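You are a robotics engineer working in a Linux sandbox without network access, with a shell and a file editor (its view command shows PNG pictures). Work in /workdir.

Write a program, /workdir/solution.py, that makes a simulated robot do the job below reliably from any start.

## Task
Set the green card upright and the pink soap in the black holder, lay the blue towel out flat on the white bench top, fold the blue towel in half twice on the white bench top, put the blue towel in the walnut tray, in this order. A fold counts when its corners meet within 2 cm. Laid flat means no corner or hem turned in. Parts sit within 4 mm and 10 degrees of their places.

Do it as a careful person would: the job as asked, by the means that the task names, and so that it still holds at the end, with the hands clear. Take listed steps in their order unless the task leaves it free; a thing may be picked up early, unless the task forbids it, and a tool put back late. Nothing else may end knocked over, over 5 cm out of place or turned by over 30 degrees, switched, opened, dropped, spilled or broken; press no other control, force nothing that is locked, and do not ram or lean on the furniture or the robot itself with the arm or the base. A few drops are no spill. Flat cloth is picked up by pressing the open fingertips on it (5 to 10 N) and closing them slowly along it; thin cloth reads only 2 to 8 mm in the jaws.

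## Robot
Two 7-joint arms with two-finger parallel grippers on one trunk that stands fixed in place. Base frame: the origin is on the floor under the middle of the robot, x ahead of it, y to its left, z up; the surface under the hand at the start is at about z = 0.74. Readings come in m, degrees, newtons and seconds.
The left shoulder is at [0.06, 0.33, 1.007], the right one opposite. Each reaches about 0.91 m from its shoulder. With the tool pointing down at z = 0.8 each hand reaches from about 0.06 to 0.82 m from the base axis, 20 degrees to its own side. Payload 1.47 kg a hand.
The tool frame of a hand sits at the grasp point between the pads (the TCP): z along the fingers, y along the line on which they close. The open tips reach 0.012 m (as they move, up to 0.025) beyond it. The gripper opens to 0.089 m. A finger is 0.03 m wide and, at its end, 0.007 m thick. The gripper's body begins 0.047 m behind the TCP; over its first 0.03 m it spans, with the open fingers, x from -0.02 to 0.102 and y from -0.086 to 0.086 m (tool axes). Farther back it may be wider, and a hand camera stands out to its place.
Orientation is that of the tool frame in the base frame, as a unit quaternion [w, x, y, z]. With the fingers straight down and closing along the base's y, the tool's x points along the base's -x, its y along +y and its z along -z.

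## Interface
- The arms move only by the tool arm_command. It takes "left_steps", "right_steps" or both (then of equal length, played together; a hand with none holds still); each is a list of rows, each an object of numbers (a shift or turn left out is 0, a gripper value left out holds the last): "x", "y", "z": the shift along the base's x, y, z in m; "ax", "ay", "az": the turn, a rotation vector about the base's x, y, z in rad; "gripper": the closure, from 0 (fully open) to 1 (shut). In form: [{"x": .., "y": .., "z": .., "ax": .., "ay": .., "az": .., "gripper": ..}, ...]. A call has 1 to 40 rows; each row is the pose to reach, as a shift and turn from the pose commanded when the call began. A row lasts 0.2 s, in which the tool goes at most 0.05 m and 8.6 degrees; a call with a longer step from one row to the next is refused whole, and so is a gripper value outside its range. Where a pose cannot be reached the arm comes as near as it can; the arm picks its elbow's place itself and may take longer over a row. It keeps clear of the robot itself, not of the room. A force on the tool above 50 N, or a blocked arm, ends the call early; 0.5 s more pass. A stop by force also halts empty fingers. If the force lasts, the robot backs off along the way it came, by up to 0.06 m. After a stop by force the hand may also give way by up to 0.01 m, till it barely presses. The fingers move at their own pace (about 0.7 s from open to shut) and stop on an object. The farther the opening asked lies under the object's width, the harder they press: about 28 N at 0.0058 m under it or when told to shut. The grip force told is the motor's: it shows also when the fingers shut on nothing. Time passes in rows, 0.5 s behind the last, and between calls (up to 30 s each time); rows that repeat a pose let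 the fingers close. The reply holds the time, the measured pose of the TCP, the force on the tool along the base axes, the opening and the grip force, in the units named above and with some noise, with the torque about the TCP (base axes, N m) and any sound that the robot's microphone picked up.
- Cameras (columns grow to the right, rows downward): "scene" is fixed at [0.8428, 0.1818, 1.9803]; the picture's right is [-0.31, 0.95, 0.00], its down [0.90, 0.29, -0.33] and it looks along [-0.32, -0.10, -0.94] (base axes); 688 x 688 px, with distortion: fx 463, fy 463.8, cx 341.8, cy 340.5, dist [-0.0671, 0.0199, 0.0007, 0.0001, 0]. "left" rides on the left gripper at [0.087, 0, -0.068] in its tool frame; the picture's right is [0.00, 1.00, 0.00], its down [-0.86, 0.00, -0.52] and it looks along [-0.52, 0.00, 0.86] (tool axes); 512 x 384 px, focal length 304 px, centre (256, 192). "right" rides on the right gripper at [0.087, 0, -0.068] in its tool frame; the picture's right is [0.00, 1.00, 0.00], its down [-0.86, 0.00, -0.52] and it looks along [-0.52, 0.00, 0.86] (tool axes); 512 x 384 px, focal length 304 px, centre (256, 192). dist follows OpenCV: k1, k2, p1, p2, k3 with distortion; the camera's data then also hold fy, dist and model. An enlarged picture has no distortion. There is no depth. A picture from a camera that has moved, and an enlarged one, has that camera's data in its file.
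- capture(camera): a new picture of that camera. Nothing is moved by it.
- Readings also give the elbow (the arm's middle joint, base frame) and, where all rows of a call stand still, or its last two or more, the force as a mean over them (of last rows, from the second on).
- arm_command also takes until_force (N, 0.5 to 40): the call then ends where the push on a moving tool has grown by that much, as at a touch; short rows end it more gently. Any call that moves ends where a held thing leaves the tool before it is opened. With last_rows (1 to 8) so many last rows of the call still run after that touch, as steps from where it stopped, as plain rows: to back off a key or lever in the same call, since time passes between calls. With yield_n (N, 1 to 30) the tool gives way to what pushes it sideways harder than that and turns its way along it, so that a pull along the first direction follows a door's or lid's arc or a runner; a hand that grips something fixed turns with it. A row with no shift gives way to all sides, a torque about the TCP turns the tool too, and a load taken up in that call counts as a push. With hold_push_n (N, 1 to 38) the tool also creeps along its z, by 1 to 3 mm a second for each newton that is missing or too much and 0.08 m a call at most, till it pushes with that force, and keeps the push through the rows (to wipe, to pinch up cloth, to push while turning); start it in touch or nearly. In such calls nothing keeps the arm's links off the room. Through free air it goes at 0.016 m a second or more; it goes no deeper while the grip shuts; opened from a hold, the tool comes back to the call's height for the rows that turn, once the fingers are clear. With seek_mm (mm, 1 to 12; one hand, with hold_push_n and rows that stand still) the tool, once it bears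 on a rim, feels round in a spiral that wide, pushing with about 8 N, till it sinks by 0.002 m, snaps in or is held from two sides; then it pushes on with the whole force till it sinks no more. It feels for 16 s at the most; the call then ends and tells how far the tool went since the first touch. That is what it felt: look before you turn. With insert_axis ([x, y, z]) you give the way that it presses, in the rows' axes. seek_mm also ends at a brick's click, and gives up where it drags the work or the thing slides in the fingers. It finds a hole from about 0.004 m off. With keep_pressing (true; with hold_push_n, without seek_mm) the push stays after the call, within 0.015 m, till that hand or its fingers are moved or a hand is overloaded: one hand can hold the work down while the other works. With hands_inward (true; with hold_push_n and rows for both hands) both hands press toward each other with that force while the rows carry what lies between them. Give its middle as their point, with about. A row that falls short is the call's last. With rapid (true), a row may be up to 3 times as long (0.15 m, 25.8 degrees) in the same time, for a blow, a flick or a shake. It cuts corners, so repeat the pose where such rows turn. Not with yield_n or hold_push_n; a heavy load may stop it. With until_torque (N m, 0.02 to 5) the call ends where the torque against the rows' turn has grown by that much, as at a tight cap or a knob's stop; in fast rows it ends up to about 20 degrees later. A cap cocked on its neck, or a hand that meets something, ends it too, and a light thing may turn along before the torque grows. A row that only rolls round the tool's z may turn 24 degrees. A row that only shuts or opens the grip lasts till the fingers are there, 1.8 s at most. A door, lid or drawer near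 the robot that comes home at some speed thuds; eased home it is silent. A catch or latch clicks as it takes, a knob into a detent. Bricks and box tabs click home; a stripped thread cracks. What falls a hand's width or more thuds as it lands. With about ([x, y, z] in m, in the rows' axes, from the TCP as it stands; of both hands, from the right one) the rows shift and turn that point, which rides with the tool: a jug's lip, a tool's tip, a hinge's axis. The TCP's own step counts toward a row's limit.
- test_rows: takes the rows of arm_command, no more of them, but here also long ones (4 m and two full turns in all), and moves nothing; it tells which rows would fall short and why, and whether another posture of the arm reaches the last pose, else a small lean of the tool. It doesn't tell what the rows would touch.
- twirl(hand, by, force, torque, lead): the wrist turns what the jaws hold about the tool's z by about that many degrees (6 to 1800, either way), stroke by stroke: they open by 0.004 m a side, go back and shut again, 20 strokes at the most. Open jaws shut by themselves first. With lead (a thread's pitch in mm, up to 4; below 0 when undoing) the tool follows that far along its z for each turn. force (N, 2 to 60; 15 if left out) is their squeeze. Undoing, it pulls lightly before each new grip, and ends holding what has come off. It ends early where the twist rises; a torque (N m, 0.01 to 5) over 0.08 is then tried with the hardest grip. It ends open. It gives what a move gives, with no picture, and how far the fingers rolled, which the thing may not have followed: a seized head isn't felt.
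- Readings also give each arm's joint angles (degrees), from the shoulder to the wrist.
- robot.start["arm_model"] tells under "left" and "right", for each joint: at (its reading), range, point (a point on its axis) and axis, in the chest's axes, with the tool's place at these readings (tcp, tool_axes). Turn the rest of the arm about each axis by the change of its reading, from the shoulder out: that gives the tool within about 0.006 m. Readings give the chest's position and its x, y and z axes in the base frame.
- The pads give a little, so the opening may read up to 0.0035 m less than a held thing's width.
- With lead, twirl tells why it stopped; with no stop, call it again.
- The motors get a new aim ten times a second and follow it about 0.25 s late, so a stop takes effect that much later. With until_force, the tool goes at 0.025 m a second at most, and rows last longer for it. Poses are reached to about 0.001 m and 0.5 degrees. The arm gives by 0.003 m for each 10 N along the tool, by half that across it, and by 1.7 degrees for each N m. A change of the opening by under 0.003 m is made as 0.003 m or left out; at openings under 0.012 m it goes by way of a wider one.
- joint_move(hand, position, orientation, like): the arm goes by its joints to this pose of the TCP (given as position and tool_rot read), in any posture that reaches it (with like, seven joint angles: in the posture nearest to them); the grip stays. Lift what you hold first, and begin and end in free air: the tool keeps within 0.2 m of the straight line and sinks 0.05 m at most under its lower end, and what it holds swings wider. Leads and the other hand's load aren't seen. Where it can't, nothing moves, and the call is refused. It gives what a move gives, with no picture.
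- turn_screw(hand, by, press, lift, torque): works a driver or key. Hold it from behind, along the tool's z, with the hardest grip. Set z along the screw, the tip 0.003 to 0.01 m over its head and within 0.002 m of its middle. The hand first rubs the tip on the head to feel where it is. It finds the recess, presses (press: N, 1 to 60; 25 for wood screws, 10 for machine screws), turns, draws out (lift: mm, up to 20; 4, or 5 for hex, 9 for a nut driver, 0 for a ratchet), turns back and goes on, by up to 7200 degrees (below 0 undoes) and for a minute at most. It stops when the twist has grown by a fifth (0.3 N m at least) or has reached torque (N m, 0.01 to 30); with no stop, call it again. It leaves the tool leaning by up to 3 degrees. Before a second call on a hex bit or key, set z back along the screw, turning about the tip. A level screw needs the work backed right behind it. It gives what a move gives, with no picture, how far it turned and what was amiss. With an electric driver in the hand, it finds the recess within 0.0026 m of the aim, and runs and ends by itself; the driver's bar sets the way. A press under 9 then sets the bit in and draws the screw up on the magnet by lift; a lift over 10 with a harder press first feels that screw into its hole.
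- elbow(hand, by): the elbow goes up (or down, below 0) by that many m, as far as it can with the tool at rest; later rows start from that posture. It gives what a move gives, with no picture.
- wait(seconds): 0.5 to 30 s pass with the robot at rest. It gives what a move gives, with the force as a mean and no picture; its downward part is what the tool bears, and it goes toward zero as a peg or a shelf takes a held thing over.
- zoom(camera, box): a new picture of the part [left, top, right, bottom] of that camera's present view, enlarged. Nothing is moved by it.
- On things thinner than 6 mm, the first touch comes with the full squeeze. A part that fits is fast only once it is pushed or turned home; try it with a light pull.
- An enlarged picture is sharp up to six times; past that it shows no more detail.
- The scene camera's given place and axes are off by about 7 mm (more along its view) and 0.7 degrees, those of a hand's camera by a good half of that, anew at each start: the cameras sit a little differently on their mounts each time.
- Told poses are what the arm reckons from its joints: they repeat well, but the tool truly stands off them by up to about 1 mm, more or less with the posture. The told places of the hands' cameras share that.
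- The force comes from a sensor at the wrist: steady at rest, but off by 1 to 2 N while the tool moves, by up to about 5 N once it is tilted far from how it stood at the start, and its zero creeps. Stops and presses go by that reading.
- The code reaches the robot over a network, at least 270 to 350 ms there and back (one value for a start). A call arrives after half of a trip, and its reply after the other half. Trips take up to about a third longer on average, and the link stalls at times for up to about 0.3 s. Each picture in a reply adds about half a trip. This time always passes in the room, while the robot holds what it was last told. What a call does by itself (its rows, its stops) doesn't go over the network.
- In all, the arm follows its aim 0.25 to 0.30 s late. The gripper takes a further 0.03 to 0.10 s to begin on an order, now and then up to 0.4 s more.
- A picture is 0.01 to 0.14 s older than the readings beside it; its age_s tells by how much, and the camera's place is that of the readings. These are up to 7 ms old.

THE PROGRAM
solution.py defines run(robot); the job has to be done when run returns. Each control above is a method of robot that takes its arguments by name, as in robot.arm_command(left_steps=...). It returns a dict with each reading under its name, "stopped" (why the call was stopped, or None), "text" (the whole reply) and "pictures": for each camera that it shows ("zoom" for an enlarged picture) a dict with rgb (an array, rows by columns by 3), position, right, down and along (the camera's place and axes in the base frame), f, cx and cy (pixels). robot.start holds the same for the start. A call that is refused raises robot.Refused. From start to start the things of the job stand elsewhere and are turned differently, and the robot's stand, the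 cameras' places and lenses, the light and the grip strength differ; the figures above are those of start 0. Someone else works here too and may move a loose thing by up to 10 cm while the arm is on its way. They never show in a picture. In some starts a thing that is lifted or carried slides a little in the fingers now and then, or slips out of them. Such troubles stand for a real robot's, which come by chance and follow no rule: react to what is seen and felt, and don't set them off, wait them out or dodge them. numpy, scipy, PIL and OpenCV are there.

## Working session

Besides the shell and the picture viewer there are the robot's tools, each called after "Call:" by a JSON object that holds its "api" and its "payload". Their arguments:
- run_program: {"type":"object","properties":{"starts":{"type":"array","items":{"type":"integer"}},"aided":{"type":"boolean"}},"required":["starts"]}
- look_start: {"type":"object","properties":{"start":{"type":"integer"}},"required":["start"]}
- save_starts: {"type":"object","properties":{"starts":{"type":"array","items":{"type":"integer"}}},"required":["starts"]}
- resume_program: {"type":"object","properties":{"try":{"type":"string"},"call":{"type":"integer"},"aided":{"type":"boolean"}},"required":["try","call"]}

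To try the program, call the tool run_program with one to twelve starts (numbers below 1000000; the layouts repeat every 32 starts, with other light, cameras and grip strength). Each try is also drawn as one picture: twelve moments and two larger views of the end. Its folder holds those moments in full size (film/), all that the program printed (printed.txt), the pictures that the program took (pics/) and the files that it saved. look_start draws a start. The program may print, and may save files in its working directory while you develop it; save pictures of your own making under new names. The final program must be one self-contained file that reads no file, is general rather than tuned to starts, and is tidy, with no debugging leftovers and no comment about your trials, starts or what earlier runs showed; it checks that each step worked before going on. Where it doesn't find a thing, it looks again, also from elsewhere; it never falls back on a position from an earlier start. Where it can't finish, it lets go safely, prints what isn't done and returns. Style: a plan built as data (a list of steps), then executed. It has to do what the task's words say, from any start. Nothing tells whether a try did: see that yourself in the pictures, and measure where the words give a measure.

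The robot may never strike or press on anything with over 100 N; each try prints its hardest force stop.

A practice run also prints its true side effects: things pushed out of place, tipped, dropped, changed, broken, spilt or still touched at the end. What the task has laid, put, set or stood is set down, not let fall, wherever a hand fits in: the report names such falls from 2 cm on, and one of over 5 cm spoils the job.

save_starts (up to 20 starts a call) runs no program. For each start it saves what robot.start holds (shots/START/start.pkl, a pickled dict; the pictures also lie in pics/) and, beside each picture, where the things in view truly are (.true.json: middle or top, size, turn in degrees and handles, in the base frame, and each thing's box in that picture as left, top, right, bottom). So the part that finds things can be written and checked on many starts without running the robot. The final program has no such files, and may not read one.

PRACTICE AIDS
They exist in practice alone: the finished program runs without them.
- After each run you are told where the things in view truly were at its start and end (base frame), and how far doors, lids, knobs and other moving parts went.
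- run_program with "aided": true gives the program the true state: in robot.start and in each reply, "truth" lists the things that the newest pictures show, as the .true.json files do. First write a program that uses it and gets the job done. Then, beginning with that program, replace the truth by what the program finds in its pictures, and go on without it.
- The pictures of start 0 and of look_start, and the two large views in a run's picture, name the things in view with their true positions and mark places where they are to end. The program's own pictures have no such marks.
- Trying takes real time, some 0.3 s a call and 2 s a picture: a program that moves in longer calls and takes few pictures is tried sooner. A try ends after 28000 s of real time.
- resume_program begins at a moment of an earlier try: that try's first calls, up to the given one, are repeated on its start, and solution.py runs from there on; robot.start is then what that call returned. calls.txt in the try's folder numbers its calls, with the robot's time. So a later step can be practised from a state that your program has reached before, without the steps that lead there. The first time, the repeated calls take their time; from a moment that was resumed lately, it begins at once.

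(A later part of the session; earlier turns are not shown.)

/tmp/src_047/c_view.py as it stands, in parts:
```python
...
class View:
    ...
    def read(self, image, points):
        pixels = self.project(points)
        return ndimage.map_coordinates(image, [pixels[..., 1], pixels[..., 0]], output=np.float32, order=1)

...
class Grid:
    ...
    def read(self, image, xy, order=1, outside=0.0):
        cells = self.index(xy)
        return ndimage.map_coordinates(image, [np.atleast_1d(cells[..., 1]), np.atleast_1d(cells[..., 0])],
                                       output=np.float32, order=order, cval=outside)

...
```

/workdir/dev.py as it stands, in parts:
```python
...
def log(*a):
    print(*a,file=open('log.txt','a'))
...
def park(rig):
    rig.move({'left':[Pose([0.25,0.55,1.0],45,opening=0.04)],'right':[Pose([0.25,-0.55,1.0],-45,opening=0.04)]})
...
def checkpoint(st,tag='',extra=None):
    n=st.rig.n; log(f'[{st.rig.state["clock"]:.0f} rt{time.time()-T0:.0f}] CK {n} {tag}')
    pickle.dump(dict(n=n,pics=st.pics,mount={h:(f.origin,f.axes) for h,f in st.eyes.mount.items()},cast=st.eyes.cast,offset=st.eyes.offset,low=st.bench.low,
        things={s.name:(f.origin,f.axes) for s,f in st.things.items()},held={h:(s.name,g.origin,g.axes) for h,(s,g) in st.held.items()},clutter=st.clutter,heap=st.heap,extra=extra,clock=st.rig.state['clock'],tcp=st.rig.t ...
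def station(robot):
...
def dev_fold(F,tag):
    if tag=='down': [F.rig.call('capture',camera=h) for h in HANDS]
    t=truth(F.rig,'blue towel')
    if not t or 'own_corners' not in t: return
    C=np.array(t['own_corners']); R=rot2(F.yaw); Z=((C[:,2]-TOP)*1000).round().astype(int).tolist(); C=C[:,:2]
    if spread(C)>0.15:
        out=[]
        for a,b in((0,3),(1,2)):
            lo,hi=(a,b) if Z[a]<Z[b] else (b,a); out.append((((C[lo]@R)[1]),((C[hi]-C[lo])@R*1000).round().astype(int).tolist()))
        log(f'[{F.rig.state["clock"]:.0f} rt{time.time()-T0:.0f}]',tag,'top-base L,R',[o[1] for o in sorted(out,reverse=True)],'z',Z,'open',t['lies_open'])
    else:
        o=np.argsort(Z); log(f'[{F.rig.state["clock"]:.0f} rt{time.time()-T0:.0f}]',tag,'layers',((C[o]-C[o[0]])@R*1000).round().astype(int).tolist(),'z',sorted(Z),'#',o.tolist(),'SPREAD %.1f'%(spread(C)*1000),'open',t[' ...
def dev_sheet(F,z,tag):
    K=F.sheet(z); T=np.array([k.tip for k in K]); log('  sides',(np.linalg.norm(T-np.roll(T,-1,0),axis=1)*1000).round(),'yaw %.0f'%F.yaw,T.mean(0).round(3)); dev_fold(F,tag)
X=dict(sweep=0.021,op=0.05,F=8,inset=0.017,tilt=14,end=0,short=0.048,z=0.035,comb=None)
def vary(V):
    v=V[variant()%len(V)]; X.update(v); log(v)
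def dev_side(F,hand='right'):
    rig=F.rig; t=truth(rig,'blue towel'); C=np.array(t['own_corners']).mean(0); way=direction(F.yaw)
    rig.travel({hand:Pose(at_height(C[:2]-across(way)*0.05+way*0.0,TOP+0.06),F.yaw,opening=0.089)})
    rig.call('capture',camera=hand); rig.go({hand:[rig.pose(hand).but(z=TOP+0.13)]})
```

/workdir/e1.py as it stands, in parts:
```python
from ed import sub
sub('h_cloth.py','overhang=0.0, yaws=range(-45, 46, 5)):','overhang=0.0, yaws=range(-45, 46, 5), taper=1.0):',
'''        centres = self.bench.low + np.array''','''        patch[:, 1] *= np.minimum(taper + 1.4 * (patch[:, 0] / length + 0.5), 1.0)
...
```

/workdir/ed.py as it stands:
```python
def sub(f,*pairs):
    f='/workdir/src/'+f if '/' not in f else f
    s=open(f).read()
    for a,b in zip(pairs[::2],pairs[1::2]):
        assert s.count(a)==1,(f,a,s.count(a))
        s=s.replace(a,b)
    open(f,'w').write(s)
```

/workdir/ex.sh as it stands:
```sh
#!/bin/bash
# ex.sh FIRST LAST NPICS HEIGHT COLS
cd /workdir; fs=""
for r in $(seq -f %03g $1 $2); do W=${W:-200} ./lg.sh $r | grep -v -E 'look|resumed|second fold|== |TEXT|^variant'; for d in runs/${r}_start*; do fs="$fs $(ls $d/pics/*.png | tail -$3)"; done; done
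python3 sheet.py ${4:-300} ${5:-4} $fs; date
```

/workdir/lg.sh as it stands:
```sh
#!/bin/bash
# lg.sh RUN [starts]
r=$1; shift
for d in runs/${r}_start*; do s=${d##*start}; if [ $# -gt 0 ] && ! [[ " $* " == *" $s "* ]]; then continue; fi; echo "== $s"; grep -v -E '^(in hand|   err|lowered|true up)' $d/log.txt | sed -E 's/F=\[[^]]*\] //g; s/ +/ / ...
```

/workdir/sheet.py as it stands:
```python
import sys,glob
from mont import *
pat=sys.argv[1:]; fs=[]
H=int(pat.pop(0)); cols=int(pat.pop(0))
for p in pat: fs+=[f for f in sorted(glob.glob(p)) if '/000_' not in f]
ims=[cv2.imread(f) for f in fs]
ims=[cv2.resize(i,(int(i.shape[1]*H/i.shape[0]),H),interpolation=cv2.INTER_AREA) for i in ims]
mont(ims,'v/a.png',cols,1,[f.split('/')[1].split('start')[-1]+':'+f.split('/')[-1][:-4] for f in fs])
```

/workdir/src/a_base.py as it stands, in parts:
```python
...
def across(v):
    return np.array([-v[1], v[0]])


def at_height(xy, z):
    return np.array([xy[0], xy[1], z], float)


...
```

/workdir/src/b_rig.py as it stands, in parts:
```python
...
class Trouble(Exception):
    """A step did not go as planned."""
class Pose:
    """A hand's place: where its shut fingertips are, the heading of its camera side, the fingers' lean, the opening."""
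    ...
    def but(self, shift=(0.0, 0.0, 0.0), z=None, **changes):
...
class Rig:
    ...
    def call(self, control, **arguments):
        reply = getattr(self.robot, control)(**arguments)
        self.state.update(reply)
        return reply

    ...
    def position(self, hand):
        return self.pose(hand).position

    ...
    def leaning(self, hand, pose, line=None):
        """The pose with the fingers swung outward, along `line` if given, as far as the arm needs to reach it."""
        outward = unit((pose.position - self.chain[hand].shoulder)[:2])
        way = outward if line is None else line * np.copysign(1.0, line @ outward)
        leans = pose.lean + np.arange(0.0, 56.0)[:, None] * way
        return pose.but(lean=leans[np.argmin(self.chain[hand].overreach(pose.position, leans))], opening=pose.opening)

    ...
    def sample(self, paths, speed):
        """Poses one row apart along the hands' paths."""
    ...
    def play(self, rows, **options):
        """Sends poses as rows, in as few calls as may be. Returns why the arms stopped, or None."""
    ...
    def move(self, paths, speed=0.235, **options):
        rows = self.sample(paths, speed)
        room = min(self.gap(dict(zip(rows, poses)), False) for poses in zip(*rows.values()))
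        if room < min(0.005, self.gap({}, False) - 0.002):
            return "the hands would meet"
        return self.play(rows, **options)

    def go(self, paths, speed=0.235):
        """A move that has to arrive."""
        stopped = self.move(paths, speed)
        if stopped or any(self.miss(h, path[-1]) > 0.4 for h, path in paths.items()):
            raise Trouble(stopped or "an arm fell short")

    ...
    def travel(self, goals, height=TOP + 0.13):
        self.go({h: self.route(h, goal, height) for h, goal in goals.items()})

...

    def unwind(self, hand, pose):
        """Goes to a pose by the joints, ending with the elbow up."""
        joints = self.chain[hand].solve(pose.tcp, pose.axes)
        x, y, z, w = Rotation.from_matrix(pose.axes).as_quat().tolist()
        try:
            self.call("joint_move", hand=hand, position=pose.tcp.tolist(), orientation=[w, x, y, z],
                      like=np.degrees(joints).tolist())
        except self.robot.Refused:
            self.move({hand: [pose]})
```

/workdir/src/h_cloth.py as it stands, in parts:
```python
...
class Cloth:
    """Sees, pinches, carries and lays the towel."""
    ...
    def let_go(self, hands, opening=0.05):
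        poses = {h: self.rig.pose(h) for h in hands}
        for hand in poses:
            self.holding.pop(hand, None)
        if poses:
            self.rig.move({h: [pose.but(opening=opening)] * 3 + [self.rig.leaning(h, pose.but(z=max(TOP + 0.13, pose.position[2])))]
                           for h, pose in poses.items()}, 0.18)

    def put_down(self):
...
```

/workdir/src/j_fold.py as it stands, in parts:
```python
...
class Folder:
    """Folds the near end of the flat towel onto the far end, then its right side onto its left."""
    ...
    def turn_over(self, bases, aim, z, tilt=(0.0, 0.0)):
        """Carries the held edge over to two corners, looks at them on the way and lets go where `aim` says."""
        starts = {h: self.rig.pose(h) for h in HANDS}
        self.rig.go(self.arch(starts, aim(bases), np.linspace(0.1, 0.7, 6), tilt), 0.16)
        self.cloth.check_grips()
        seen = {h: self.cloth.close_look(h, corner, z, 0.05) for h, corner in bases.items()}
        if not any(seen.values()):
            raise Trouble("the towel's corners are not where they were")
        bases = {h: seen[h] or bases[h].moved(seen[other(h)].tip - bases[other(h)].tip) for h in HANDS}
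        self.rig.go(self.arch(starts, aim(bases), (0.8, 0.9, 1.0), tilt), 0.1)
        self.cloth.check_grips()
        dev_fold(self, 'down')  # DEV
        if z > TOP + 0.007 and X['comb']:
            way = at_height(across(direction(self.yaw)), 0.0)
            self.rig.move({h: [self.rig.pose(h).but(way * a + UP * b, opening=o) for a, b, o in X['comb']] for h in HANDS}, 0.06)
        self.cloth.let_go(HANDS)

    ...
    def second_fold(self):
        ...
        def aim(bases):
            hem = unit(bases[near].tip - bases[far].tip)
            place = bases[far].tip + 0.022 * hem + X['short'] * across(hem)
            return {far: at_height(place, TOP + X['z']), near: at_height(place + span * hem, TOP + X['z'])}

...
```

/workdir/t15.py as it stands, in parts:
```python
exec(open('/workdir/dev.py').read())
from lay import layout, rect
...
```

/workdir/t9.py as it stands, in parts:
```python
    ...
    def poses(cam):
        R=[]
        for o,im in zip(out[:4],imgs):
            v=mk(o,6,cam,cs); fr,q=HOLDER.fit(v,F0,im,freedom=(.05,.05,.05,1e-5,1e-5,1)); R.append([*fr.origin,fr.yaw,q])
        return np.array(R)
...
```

View /workdir/v/a.png

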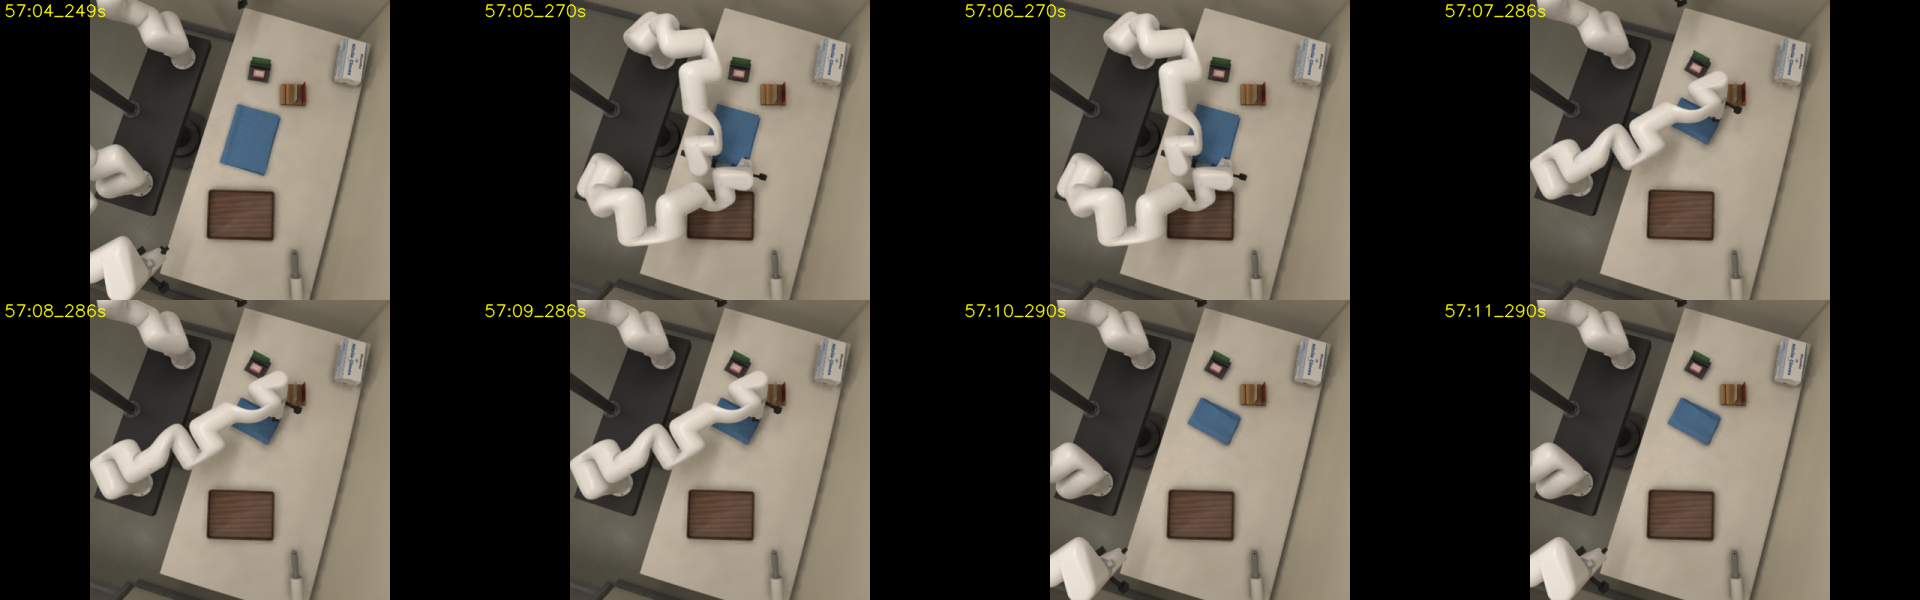

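```bash
cd /workdir; python3 - <<'E'
from ed import sub
sub('b_rig.py',
'''    def unwind(self, hand, pose):
        """Goes to a pose by the joints, ending with the elbow up."""
        joints =''','''    def rise(self, hands, z, speed=0.18):
        low = [h for h in hands if self.position(h)[2] < z - 0.005]
        if low:
            self.play(self.sample({h: [self.leaning(h, self.pose(h).but(z=z))] for h in low}, speed))

    def unwind(self, hand, pose):
        """Goes to a pose by the joints, ending with the elbow up."""
        self.rise([hand], TOP + 0.18)
        if self.position(hand)[2] < TOP + 0.14:
            raise Trouble(f"the {hand} hand cannot rise")
        joints =''')
sub('h_cloth.py',
'''        poses = {h: self.rig.pose(h) for h in hands}
        for hand in poses:
            self.holding.pop(hand, None)
        if poses:
            self.rig.move({h: [pose.but(opening=opening)] * 3 + [self.rig.leaning(h, pose.but(z=max(TOP + 0.13, pose.position[2])))]
                           for h, pose in poses.items()}, 0.18)
''','''        rows = {h: [self.rig.pose(h).but(opening=opening)] * 2 for h in hands}
        for hand in rows:
            self.holding.pop(hand, None)
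        if rows:
            self.rig.play(rows)
            self.rig.rise(rows, TOP + 0.14)
''')
sub('j_fold.py',
'''            self.rig.move({h: [self.rig.pose(h).but(way * a + UP * b, opening=o) for a, b, o in X['comb']] for h in HANDS}, 0.06)
''','''            self.rig.play(self.rig.sample({h: [self.rig.leaning(h, self.rig.pose(h).but(way * a + UP * b, opening=o)) for a, b, o in X['comb']] for h in HANDS}, 0.06))
''',
'''            return {far: at_height(place, TOP + X['z']), near: at_height(place + span * hem, TOP + X['z'])}''',
'''            return {far: at_height(place, TOP + X['z']), near: at_height(place + span * hem - X['nearer'] * across(hem), TOP + X['z'])}''')
sub('/workdir/dev.py',"comb=None)","comb=None,nearer=0.011)",
"rig.travel({hand:Pose(at_height(C[:2]-across(way)*0.05+way*0.0,TOP+0.06),F.yaw,opening=0.089)})","rig.travel({hand:Pose(at_height(C[:2]-across(way)*0.05+way*0.0,TOP+0.07),F.yaw,opening=0.089)})",
"rig.go({hand:[rig.pose(hand).but(z=TOP+0.13)]})","rig.rise([hand],TOP+0.14)",
"if tag=='down': [F.rig.call('capture',camera=h) for h in HANDS]","if tag=='down': F.rig.call('capture',camera=max(HANDS,key=lambda h:F.rig.position(h)[0]))")
E
cat > solution.py <<'E'
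exec(open('/workdir/dev.py').read())
def run(robot):
    vary([{},dict(op=0.04,inset=0.012,sweep=0.016,short=0.038),dict(comb=[(0,0,0.016),(0,0,0.016),(0.02,0.035,0.016)]),dict(z=0.06,short=0.045),
      dict(short=0.04,z=0.03,comb=[(0,0,0.02),(0,0,0.02),(0.05,0.015,0.02)])])
    try:
        st,fresh=station(robot); c=Cloth(st); F=Folder(c)
        F.second_fold(); st.park(['left']); dev_side(F); dev_fold(F,'FOLD2')
    except Exception: log(traceback.format_exc())
E
echo 0 > variant
```

```text
(no output)
```

Call:
{"api": "resume_program", "payload": {"try": "051_start57", "call": 110, "aided": true}}

```text
start 57: the program ran to its end; ended at 296 s after 21 calls; force stops 0; side effects: none; picture: runs/063_start57/film.png
truly, at the start (base frame, m): black holder middle [0.454, 0.364, 0.755], turned 7.0 degrees; green card middle [0.608, 0.286, 0.783], turned -75.0 degrees; pink soap middle [0.418, 0.2, 0.749], turned -164.0 degrees; blue towel middle [0.457, 0.03, 0.761], its own corners [[0.387, 0.034, 0.743], [0.47, -0.077, 0.743], [0.591, 0.126, 0.743], [0.344, 0.035, 0.766]], 28% lying open; white bench top top [0.629, 0.0, 0.74], turned -90.0 degrees; tray top [0.563, -0.332, 0.745], turned -75.0 degrees; cream card middle [0.648, 0.297, 0.783], turned -75.0 degrees; oak card rack middle [0.649, 0.297, 0.751], turned -75.0 degrees; red card middle [0.689, 0.309, 0.783], turned -75.0 degrees; walnut tray middle [0.563, -0.332, 0.752], turned -75.0 degrees
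truly, at the end (base frame, m): black holder middle [0.454, 0.364, 0.755], turned 7.0 degrees; green card middle [0.45, 0.398, 0.791], turned 7.0 degrees; pink soap middle [0.456, 0.346, 0.765], turned -173.0 degrees; blue towel middle [0.502, 0.11, 0.752], its own corners [[0.612, 0.175, 0.749], [0.607, 0.178, 0.754], [0.61, 0.15, 0.762], [0.621, 0.165, 0.743]], 28% lying open; white bench top top [0.629, 0.0, 0.74], turned -90.0 degrees; tray top [0.563, -0.332, 0.745], turned -75.0 degrees; cream card middle [0.649, 0.297, 0.783], turned -75.0 degrees; red card middle [0.689, 0.309, 0.783], turned -75.0 degrees; oak card rack middle [0.649, 0.298, 0.751], turned -75.0 degrees
```

Call:
{"api": "resume_program", "payload": {"try": "051_start57", "call": 110, "aided": true}}

```text
start 57: the program ran to its end; ended at 291 s after 21 calls; force stops 0; side effects: none; picture: runs/064_start57/film.png
truly, at the start (base frame, m): black holder middle [0.454, 0.364, 0.755], turned 7.0 degrees; green card middle [0.608, 0.286, 0.783], turned -75.0 degrees; pink soap middle [0.418, 0.2, 0.749], turned -164.0 degrees; blue towel middle [0.457, 0.03, 0.761], its own corners [[0.387, 0.034, 0.743], [0.47, -0.077, 0.743], [0.591, 0.126, 0.743], [0.344, 0.035, 0.766]], 28% lying open; white bench top top [0.629, 0.0, 0.74], turned -90.0 degrees; tray top [0.563, -0.332, 0.745], turned -75.0 degrees; cream card middle [0.648, 0.297, 0.783], turned -75.0 degrees; oak card rack middle [0.649, 0.297, 0.751], turned -75.0 degrees; red card middle [0.689, 0.309, 0.783], turned -75.0 degrees; walnut tray middle [0.563, -0.332, 0.752], turned -75.0 degrees
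truly, at the end (base frame, m): black holder middle [0.454, 0.364, 0.755], turned 7.0 degrees; green card middle [0.45, 0.398, 0.791], turned 7.0 degrees; pink soap middle [0.456, 0.346, 0.765], turned -173.0 degrees; blue towel middle [0.507, 0.103, 0.752], its own corners [[0.61, 0.177, 0.749], [0.609, 0.183, 0.754], [0.611, 0.155, 0.762], [0.62, 0.168, 0.743]], 27% lying open; white bench top top [0.629, 0.0, 0.74], turned -90.0 degrees; tray top [0.563, -0.332, 0.745], turned -75.0 degrees; cream card middle [0.649, 0.297, 0.783], turned -75.0 degrees; red card middle [0.689, 0.309, 0.783], turned -75.0 degrees; oak card rack middle [0.649, 0.298, 0.751], turned -75.0 degrees
```

Call:
{"api": "resume_program", "payload": {"try": "051_start57", "call": 110, "aided": true}}

```text
start 57: the program ran to its end; ended at 297 s after 22 calls; force stops 0; side effects: none; picture: runs/065_start57/film.png
truly, at the start (base frame, m): black holder middle [0.454, 0.364, 0.755], turned 7.0 degrees; green card middle [0.608, 0.286, 0.783], turned -75.0 degrees; pink soap middle [0.418, 0.2, 0.749], turned -164.0 degrees; blue towel middle [0.457, 0.03, 0.761], its own corners [[0.387, 0.034, 0.743], [0.47, -0.077, 0.743], [0.591, 0.126, 0.743], [0.344, 0.035, 0.766]], 28% lying open; white bench top top [0.629, 0.0, 0.74], turned -90.0 degrees; tray top [0.563, -0.332, 0.745], turned -75.0 degrees; cream card middle [0.648, 0.297, 0.783], turned -75.0 degrees; oak card rack middle [0.649, 0.297, 0.751], turned -75.0 degrees; red card middle [0.689, 0.309, 0.783], turned -75.0 degrees; walnut tray middle [0.563, -0.332, 0.752], turned -75.0 degrees
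truly, at the end (base frame, m): black holder middle [0.454, 0.364, 0.755], turned 7.0 degrees; green card middle [0.45, 0.398, 0.791], turned 7.0 degrees; pink soap middle [0.456, 0.346, 0.765], turned -173.0 degrees; blue towel middle [0.492, 0.126, 0.752], its own corners [[0.613, 0.172, 0.75], [0.597, 0.184, 0.754], [0.597, 0.168, 0.762], [0.621, 0.161, 0.743]], 28% lying open; white bench top top [0.629, 0.0, 0.74], turned -90.0 degrees; tray top [0.563, -0.332, 0.745], turned -75.0 degrees; cream card middle [0.649, 0.297, 0.783], turned -75.0 degrees; oak card rack middle [0.649, 0.298, 0.751], turned -75.0 degrees; red card middle [0.689, 0.309, 0.783], turned -75.0 degrees
```

Call:
{"api": "resume_program", "payload": {"try": "051_start57", "call": 110, "aided": true}}

```text
start 57: the program ran to its end; ended at 297 s after 21 calls; force stops 0; side effects: none; picture: runs/066_start57/film.png
truly, at the start (base frame, m): black holder middle [0.454, 0.364, 0.755], turned 7.0 degrees; green card middle [0.608, 0.286, 0.783], turned -75.0 degrees; pink soap middle [0.418, 0.2, 0.749], turned -164.0 degrees; blue towel middle [0.457, 0.03, 0.761], its own corners [[0.387, 0.034, 0.743], [0.47, -0.077, 0.743], [0.591, 0.126, 0.743], [0.344, 0.035, 0.766]], 28% lying open; white bench top top [0.629, 0.0, 0.74], turned -90.0 degrees; tray top [0.563, -0.332, 0.745], turned -75.0 degrees; cream card middle [0.648, 0.297, 0.783], turned -75.0 degrees; oak card rack middle [0.649, 0.297, 0.751], turned -75.0 degrees; red card middle [0.689, 0.309, 0.783], turned -75.0 degrees; walnut tray middle [0.563, -0.332, 0.752], turned -75.0 degrees
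truly, at the end (base frame, m): black holder middle [0.454, 0.364, 0.755], turned 7.0 degrees; green card middle [0.45, 0.398, 0.791], turned 7.0 degrees; pink soap middle [0.456, 0.346, 0.765], turned -173.0 degrees; blue towel middle [0.504, 0.119, 0.753], its own corners [[0.611, 0.175, 0.749], [0.605, 0.203, 0.743], [0.604, 0.195, 0.754], [0.621, 0.166, 0.743]], 28% lying open; white bench top top [0.629, 0.0, 0.74], turned -90.0 degrees; tray top [0.563, -0.332, 0.745], turned -75.0 degrees; cream card middle [0.649, 0.297, 0.783], turned -75.0 degrees; red card middle [0.689, 0.309, 0.783], turned -75.0 degrees; oak card rack middle [0.649, 0.298, 0.751], turned -75.0 degrees
```

Call:
{"api": "resume_program", "payload": {"try": "051_start57", "call": 110, "aided": true}}

```text
start 57: the program ran to its end; ended at 298 s after 22 calls; force stops 0; side effects: none; picture: runs/067_start57/film.png
truly, at the start (base frame, m): black holder middle [0.454, 0.364, 0.755], turned 7.0 degrees; green card middle [0.608, 0.286, 0.783], turned -75.0 degrees; pink soap middle [0.418, 0.2, 0.749], turned -164.0 degrees; blue towel middle [0.457, 0.03, 0.761], its own corners [[0.387, 0.034, 0.743], [0.47, -0.077, 0.743], [0.591, 0.126, 0.743], [0.344, 0.035, 0.766]], 28% lying open; white bench top top [0.629, 0.0, 0.74], turned -90.0 degrees; tray top [0.563, -0.332, 0.745], turned -75.0 degrees; cream card middle [0.648, 0.297, 0.783], turned -75.0 degrees; oak card rack middle [0.649, 0.297, 0.751], turned -75.0 degrees; red card middle [0.689, 0.309, 0.783], turned -75.0 degrees; walnut tray middle [0.563, -0.332, 0.752], turned -75.0 degrees
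truly, at the end (base frame, m): black holder middle [0.454, 0.364, 0.755], turned 7.0 degrees; green card middle [0.45, 0.398, 0.791], turned 7.0 degrees; pink soap middle [0.456, 0.346, 0.765], turned -173.0 degrees; blue towel middle [0.489, 0.139, 0.752], its own corners [[0.613, 0.171, 0.75], [0.606, 0.179, 0.753], [0.602, 0.16, 0.76], [0.62, 0.159, 0.743]], 28% lying open; white bench top top [0.629, 0.0, 0.74], turned -90.0 degrees; tray top [0.563, -0.332, 0.745], turned -75.0 degrees; cream card middle [0.649, 0.297, 0.783], turned -75.0 degrees; oak card rack middle [0.649, 0.298, 0.751], turned -75.0 degrees; red card middle [0.689, 0.309, 0.783], turned -75.0 degrees
```

```bash
cd /workdir; ./ex.sh 63 67 2 280 4 | grep -v close
```

```text
{}
[271.1 rt50] pinched lean [14, 14] l: p=[ 0.424 -0.088 0.745] o=0.0113 r: p=[ 0.597 -0.086 0.745] o=0.0086
[278 rt82] down layers [[0, 0], [-9, 10], [-18, -34], [-21, -33]] z [3, 10, 41, 54] # [3, 0, 2, 1] SPREAD 44.9 open 0.27 top 0.796
[295 rt106] FOLD2 layers [[0, 0], [-9, 10], [-14, 13], [-11, -15]] z [3, 9, 14, 22] # [3, 0, 1, 2] SPREAD 28.2 open 0.28 top 0.787
{'op': 0.04, 'inset': 0.012, 'sweep': 0.016, 'short': 0.038}
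[265.4 rt28] pinched lean [14, 14] l: p=[ 0.425 -0.098 0.747] o=0.0074 r: p=[ 0.598 -0.098 0.746] o=0.0082
[273 rt60] down layers [[0, 0], [-10, 9], [-11, -29], [-14, -27]] z [3, 10, 37, 52] # [3, 0, 2, 1] SPREAD 38.0 open 0.27 top 0.798
[291 rt85] FOLD2 layers [[0, 0], [-10, 9], [-11, 15], [-9, -13]] z [3, 9, 14, 22] # [3, 0, 1, 2] SPREAD 28.1 open 0.27 top 0.779
{'comb': [(0, 0, 0.016), (0, 0, 0.016), (0.02, 0.035, 0.016)]}
[271.1 rt52] pinched lean [14, 14] l: p=[ 0.424 -0.088 0.745] o=0.0113 r: p=[ 0.597 -0.087 0.745] o=0.0074
[278 rt84] down layers [[0, 0], [-9, 10], [-17, -33], [-22, -32]] z [3, 10, 37, 54] # [3, 0, 2, 1] SPREAD 44.0 open 0.27 top 0.796
[297 rt113] FOLD2 layers [[0, 0], [-8, 11], [-24, 23], [-24, 7]] z [3, 10, 14, 22] # [3, 0, 1, 2] SPREAD 33.2 open 0.28 top 0.776
{'z': 0.06, 'short': 0.045}
[271.0 rt47] pinched lean [14, 14] l: p=[ 0.425 -0.088 0.744] o=0.0113 r: p=[ 0.597 -0.089 0.745] o=0.0066
[278 rt77] down layers [[0, 0], [-10, 9], [-15, -35], [-18, -34]] z [3, 10, 62, 79] # [3, 0, 2, 1] SPREAD 44.3 open 0.25 top 0.821
[297 rt104] FOLD2 layers [[0, 0], [16, -37], [6, -28], [-1, -8]] z [3, 3, 9, 14] # [1, 3, 0, 2] SPREAD 40.3 open 0.28 top 0.777
{'short': 0.04, 'z': 0.03, 'comb': [(0, 0, 0.02), (0, 0, 0.02), (0.05, 0.015, 0.02)]}
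[269.5 rt49] pinched lean [14, 14] l: p=[ 0.424 -0.088 0.744] o=0.0109 r: p=[ 0.597 -0.088 0.745] o=0.0082
[276 rt76] down layers [[0, 0], [-9, 10], [-17, -25], [-21, -23]] z [3, 11, 37, 49] # [3, 0, 2, 1] SPREAD 35.9 open 0.27 top 0.791
[298 rt110] FOLD2 layers [[0, 0], [-7, 12], [-14, 20], [-18, 1]] z [3, 10, 13, 20] # [3, 0, 1, 2] SPREAD 24.4 open 0.28 top 0.792
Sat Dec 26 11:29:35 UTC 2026
```

View /workdir/v/a.png

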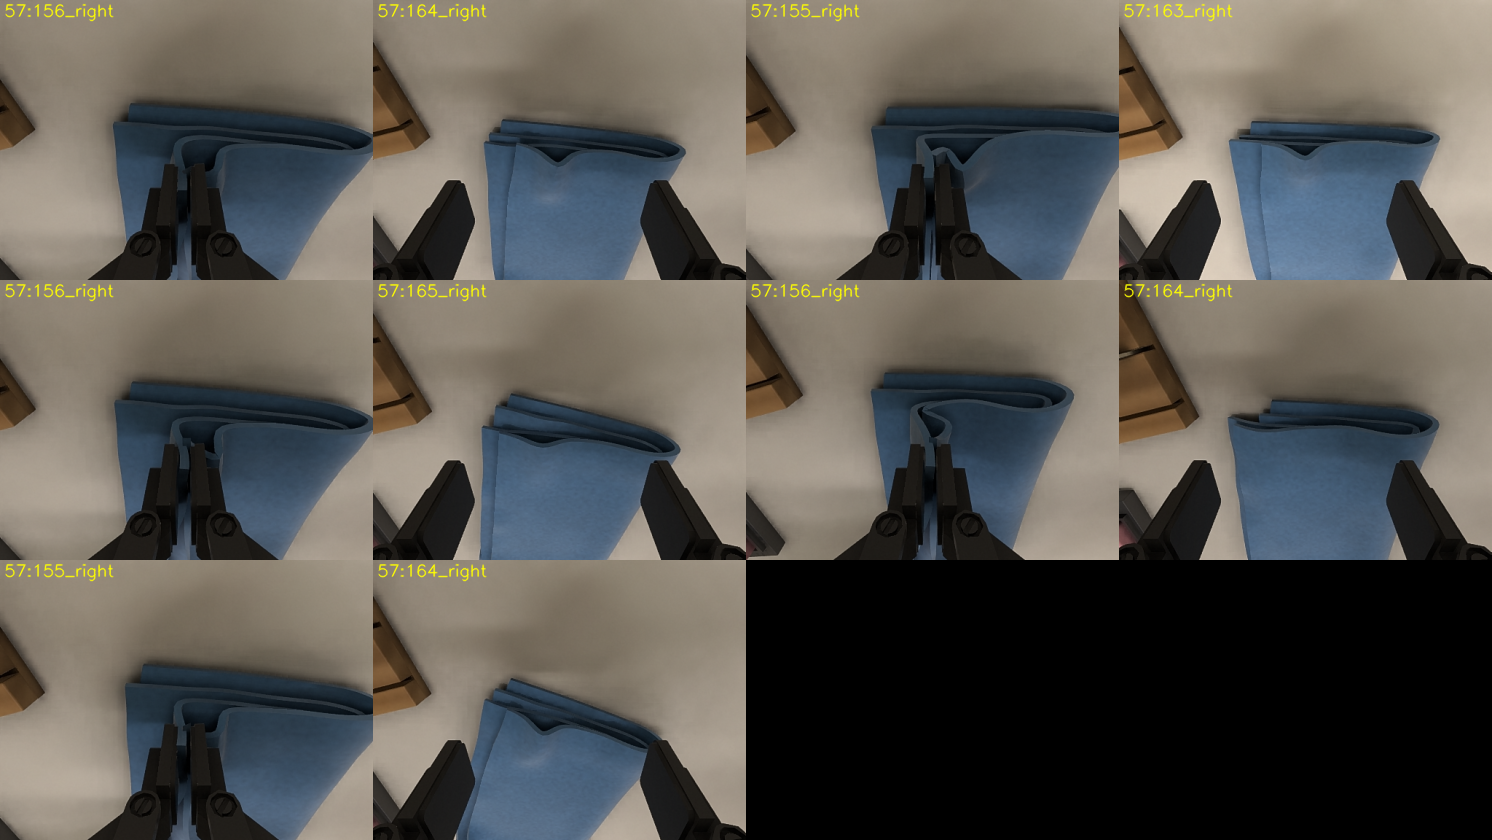

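```bash
cd /workdir; python3 - <<'E'
from ed import sub
sub('j_fold.py',"place = bases[far].tip + 0.022 * hem + X['short']","place = bases[far].tip + (0.022 - X['ahead']) * hem + X['short']")
sub('/workdir/dev.py',"nearer=0.011)","nearer=0.005,ahead=0.01)",
'''o=np.argsort(Z); log(''','''o=np.array(getattr(F,'order',np.argsort(Z))); log(''',"'z',sorted(Z)","'z',np.array(Z)[o].tolist()")
E
cat > solution.py <<'E'
exec(open('/workdir/dev.py').read())
def run(robot):
    vary([dict(z=0.06,short=0.07),dict(z=0.05,short=0.06),dict(z=0.07,short=0.08),dict(z=0.06,short=0.07,sweep=0)])
    try:
        st,fresh=station(robot); c=Cloth(st); F=Folder(c); F.order=[3,0,1,2]
        F.second_fold(); st.park(['left']); dev_side(F); dev_fold(F,'FOLD2'); checkpoint(st,'fold2')
    except Exception: log(traceback.format_exc())
E
echo 0 > variant
```

```text
(no output)
```

Call:
{"api": "resume_program", "payload": {"try": "051_start57", "call": 110, "aided": true}}

```text
start 57: the program ran to its end; ended at 294 s after 21 calls; force stops 0; side effects: none; picture: runs/068_start57/film.png
truly, at the start (base frame, m): black holder middle [0.454, 0.364, 0.755], turned 7.0 degrees; green card middle [0.608, 0.286, 0.783], turned -75.0 degrees; pink soap middle [0.418, 0.2, 0.749], turned -164.0 degrees; blue towel middle [0.457, 0.03, 0.761], its own corners [[0.387, 0.034, 0.743], [0.47, -0.077, 0.743], [0.591, 0.126, 0.743], [0.344, 0.035, 0.766]], 28% lying open; white bench top top [0.629, 0.0, 0.74], turned -90.0 degrees; tray top [0.563, -0.332, 0.745], turned -75.0 degrees; cream card middle [0.648, 0.297, 0.783], turned -75.0 degrees; oak card rack middle [0.649, 0.297, 0.751], turned -75.0 degrees; red card middle [0.689, 0.309, 0.783], turned -75.0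 degrees; walnut tray middle [0.563, -0.332, 0.752], turned -75.0 degrees
truly, at the end (base frame, m): black holder middle [0.454, 0.364, 0.755], turned 7.0 degrees; green card middle [0.45, 0.398, 0.791], turned 7.0 degrees; pink soap middle [0.456, 0.346, 0.765], turned -173.0 degrees; blue towel middle [0.509, 0.101, 0.752], its own corners [[0.61, 0.178, 0.749], [0.616, 0.169, 0.753], [0.616, 0.158, 0.761], [0.62, 0.169, 0.743]], 27% lying open; white bench top top [0.629, 0.0, 0.74], turned -90.0 degrees; tray top [0.563, -0.332, 0.745], turned -75.0 degrees; cream card middle [0.649, 0.297, 0.783], turned -75.0 degrees; red card middle [0.689, 0.309, 0.783], turned -75.0 degrees; oak card rack middle [0.649, 0.298, 0.751], turned -75.0 degrees
```

Call:
{"api": "resume_program", "payload": {"try": "051_start57", "call": 110, "aided": true}}

```text
start 57: the program ran to its end; ended at 296 s after 21 calls; force stops 0; side effects: none; picture: runs/069_start57/film.png
truly, at the start (base frame, m): black holder middle [0.454, 0.364, 0.755], turned 7.0 degrees; green card middle [0.608, 0.286, 0.783], turned -75.0 degrees; pink soap middle [0.418, 0.2, 0.749], turned -164.0 degrees; blue towel middle [0.457, 0.03, 0.761], its own corners [[0.387, 0.034, 0.743], [0.47, -0.077, 0.743], [0.591, 0.126, 0.743], [0.344, 0.035, 0.766]], 28% lying open; white bench top top [0.629, 0.0, 0.74], turned -90.0 degrees; tray top [0.563, -0.332, 0.745], turned -75.0 degrees; cream card middle [0.648, 0.297, 0.783], turned -75.0 degrees; oak card rack middle [0.649, 0.297, 0.751], turned -75.0 degrees; red card middle [0.689, 0.309, 0.783], turned -75.0 degrees; walnut tray middle [0.563, -0.332, 0.752], turned -75.0 degrees
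truly, at the end (base frame, m): black holder middle [0.454, 0.364, 0.755], turned 7.0 degrees; green card middle [0.45, 0.398, 0.791], turned 7.0 degrees; pink soap middle [0.456, 0.346, 0.765], turned -173.0 degrees; blue towel middle [0.509, 0.103, 0.752], its own corners [[0.61, 0.179, 0.749], [0.616, 0.174, 0.752], [0.616, 0.16, 0.763], [0.62, 0.17, 0.743]], 27% lying open; white bench top top [0.629, 0.0, 0.74], turned -90.0 degrees; tray top [0.563, -0.332, 0.745], turned -75.0 degrees; cream card middle [0.649, 0.297, 0.783], turned -75.0 degrees; red card middle [0.689, 0.309, 0.783], turned -75.0 degrees; oak card rack middle [0.649, 0.298, 0.751], turned -75.0 degrees
```

Call:
{"api": "resume_program", "payload": {"try": "051_start57", "call": 110, "aided": true}}

```text
start 57: the program ran to its end; ended at 295 s after 21 calls; force stops 0; side effects: none; picture: runs/070_start57/film.png
truly, at the start (base frame, m): black holder middle [0.454, 0.364, 0.755], turned 7.0 degrees; green card middle [0.608, 0.286, 0.783], turned -75.0 degrees; pink soap middle [0.418, 0.2, 0.749], turned -164.0 degrees; blue towel middle [0.457, 0.03, 0.761], its own corners [[0.387, 0.034, 0.743], [0.47, -0.077, 0.743], [0.591, 0.126, 0.743], [0.344, 0.035, 0.766]], 28% lying open; white bench top top [0.629, 0.0, 0.74], turned -90.0 degrees; tray top [0.563, -0.332, 0.745], turned -75.0 degrees; cream card middle [0.648, 0.297, 0.783], turned -75.0 degrees; oak card rack middle [0.649, 0.297, 0.751], turned -75.0 degrees; red card middle [0.689, 0.309, 0.783], turned -75.0 degrees; walnut tray middle [0.563, -0.332, 0.752], turned -75.0 degrees
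truly, at the end (base frame, m): black holder middle [0.454, 0.364, 0.755], turned 7.0 degrees; green card middle [0.45, 0.398, 0.791], turned 7.0 degrees; pink soap middle [0.456, 0.346, 0.765], turned -173.0 degrees; blue towel middle [0.508, 0.099, 0.753], its own corners [[0.61, 0.177, 0.75], [0.615, 0.166, 0.754], [0.614, 0.156, 0.762], [0.62, 0.168, 0.743]], 26% lying open; white bench top top [0.629, 0.0, 0.74], turned -90.0 degrees; tray top [0.563, -0.332, 0.745], turned -75.0 degrees; cream card middle [0.649, 0.297, 0.783], turned -75.0 degrees; red card middle [0.689, 0.309, 0.783], turned -75.0 degrees; oak card rack middle [0.649, 0.298, 0.751], turned -75.0 degrees
```

Call:
{"api": "resume_program", "payload": {"try": "051_start57", "call": 110, "aided": true}}

```text
start 57: the program ran to its end; ended at 292 s after 21 calls; force stops 0; side effects: none; picture: runs/071_start57/film.png
truly, at the start (base frame, m): black holder middle [0.454, 0.364, 0.755], turned 7.0 degrees; green card middle [0.608, 0.286, 0.783], turned -75.0 degrees; pink soap middle [0.418, 0.2, 0.749], turned -164.0 degrees; blue towel middle [0.457, 0.03, 0.761], its own corners [[0.387, 0.034, 0.743], [0.47, -0.077, 0.743], [0.591, 0.126, 0.743], [0.344, 0.035, 0.766]], 28% lying open; white bench top top [0.629, 0.0, 0.74], turned -90.0 degrees; tray top [0.563, -0.332, 0.745], turned -75.0 degrees; cream card middle [0.648, 0.297, 0.783], turned -75.0 degrees; oak card rack middle [0.649, 0.297, 0.751], turned -75.0 degrees; red card middle [0.689, 0.309, 0.783], turned -75.0 degrees; walnut tray middle [0.563, -0.332, 0.752], turned -75.0 degrees
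truly, at the end (base frame, m): black holder middle [0.454, 0.364, 0.755], turned 7.0 degrees; green card middle [0.45, 0.398, 0.791], turned 7.0 degrees; pink soap middle [0.456, 0.346, 0.765], turned -173.0 degrees; blue towel middle [0.506, 0.09, 0.752], its own corners [[0.603, 0.172, 0.749], [0.611, 0.164, 0.754], [0.615, 0.145, 0.761], [0.614, 0.163, 0.743]], 27% lying open; white bench top top [0.629, 0.0, 0.74], turned -90.0 degrees; tray top [0.563, -0.332, 0.745], turned -75.0 degrees; cream card middle [0.649, 0.297, 0.783], turned -75.0 degrees; oak card rack middle [0.649, 0.298, 0.751], turned -75.0 degrees; red card middle [0.689, 0.309, 0.783], turned -75.0 degrees
```

```bash
cd /workdir; ./ex.sh 68 71 2 280 4 | grep -v close
```

```text
{'z': 0.06, 'short': 0.07}
[270.9 rt57] pinched lean [14, 14] l: p=[ 0.423 -0.088 0.745] o=0.0109 r: p=[ 0.597 -0.087 0.745] o=0.0086
[277 rt86] down layers [[0, 0], [-10, 9], [-7, -58], [-3, -60]] z [3, 12, 78, 67] # [3, 0, 1, 2] SPREAD 69.4 open 0.27 top 0.82
[294 rt105] FOLD2 layers [[0, 0], [-10, 9], [-4, 0], [-4, -11]] z [3, 9, 13, 21] # [3, 0, 1, 2] SPREAD 20.9 open 0.27 top 0.78
[294 rt105] CK 131 fold2
{'z': 0.05, 'short': 0.06}
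[270.4 rt49] pinched lean [14, 14] l: p=[ 0.424 -0.087 0.745] o=0.0109 r: p=[ 0.597 -0.087 0.745] o=0.0082
[277 rt79] down layers [[0, 0], [-10, 9], [-7, -49], [-3, -50]] z [3, 11, 69, 52] # [3, 0, 1, 2] SPREAD 59.4 open 0.27 top 0.809
[295 rt103] FOLD2 layers [[0, 0], [-10, 9], [-4, 4], [-4, -10]] z [3, 9, 12, 23] # [3, 0, 1, 2] SPREAD 19.9 open 0.27 top 0.783
[295 rt103] CK 131 fold2
{'z': 0.07, 'short': 0.08}
[270.9 rt49] pinched lean [14, 14] l: p=[ 0.424 -0.088 0.745] o=0.0113 r: p=[ 0.597 -0.087 0.745] o=0.0074
[278 rt81] down layers [[0, 0], [-10, 9], [-9, -67], [-4, -68]] z [3, 12, 89, 70] # [3, 0, 1, 2] SPREAD 77.3 open 0.26 top 0.829
[295 rt104] FOLD2 layers [[0, 0], [-10, 9], [-5, -2], [-6, -12]] z [3, 10, 14, 22] # [3, 0, 1, 2] SPREAD 21.4 open 0.26 top 0.784
[295 rt104] CK 131 fold2
{'z': 0.06, 'short': 0.07, 'sweep': 0}
[266.6 rt34] pinched lean [14, 14] l: p=[ 0.427 -0.107 0.745] o=0.014 r: p=[ 0.597 -0.106 0.745] o=0.0055
[273 rt62] down layers [[0, 0], [-11, 9], [-1, -60], [-2, -66]] z [3, 11, 77, 55] # [3, 0, 1, 2] SPREAD 75.7 open 0.27 top 0.819
[292 rt84] FOLD2 layers [[0, 0], [-11, 9], [-3, 1], [1, -18]] z [3, 9, 14, 21] # [3, 0, 1, 2] SPREAD 29.5 open 0.27 top 0.783
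[292 rt84] CK 131 fold2
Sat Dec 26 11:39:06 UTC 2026
```

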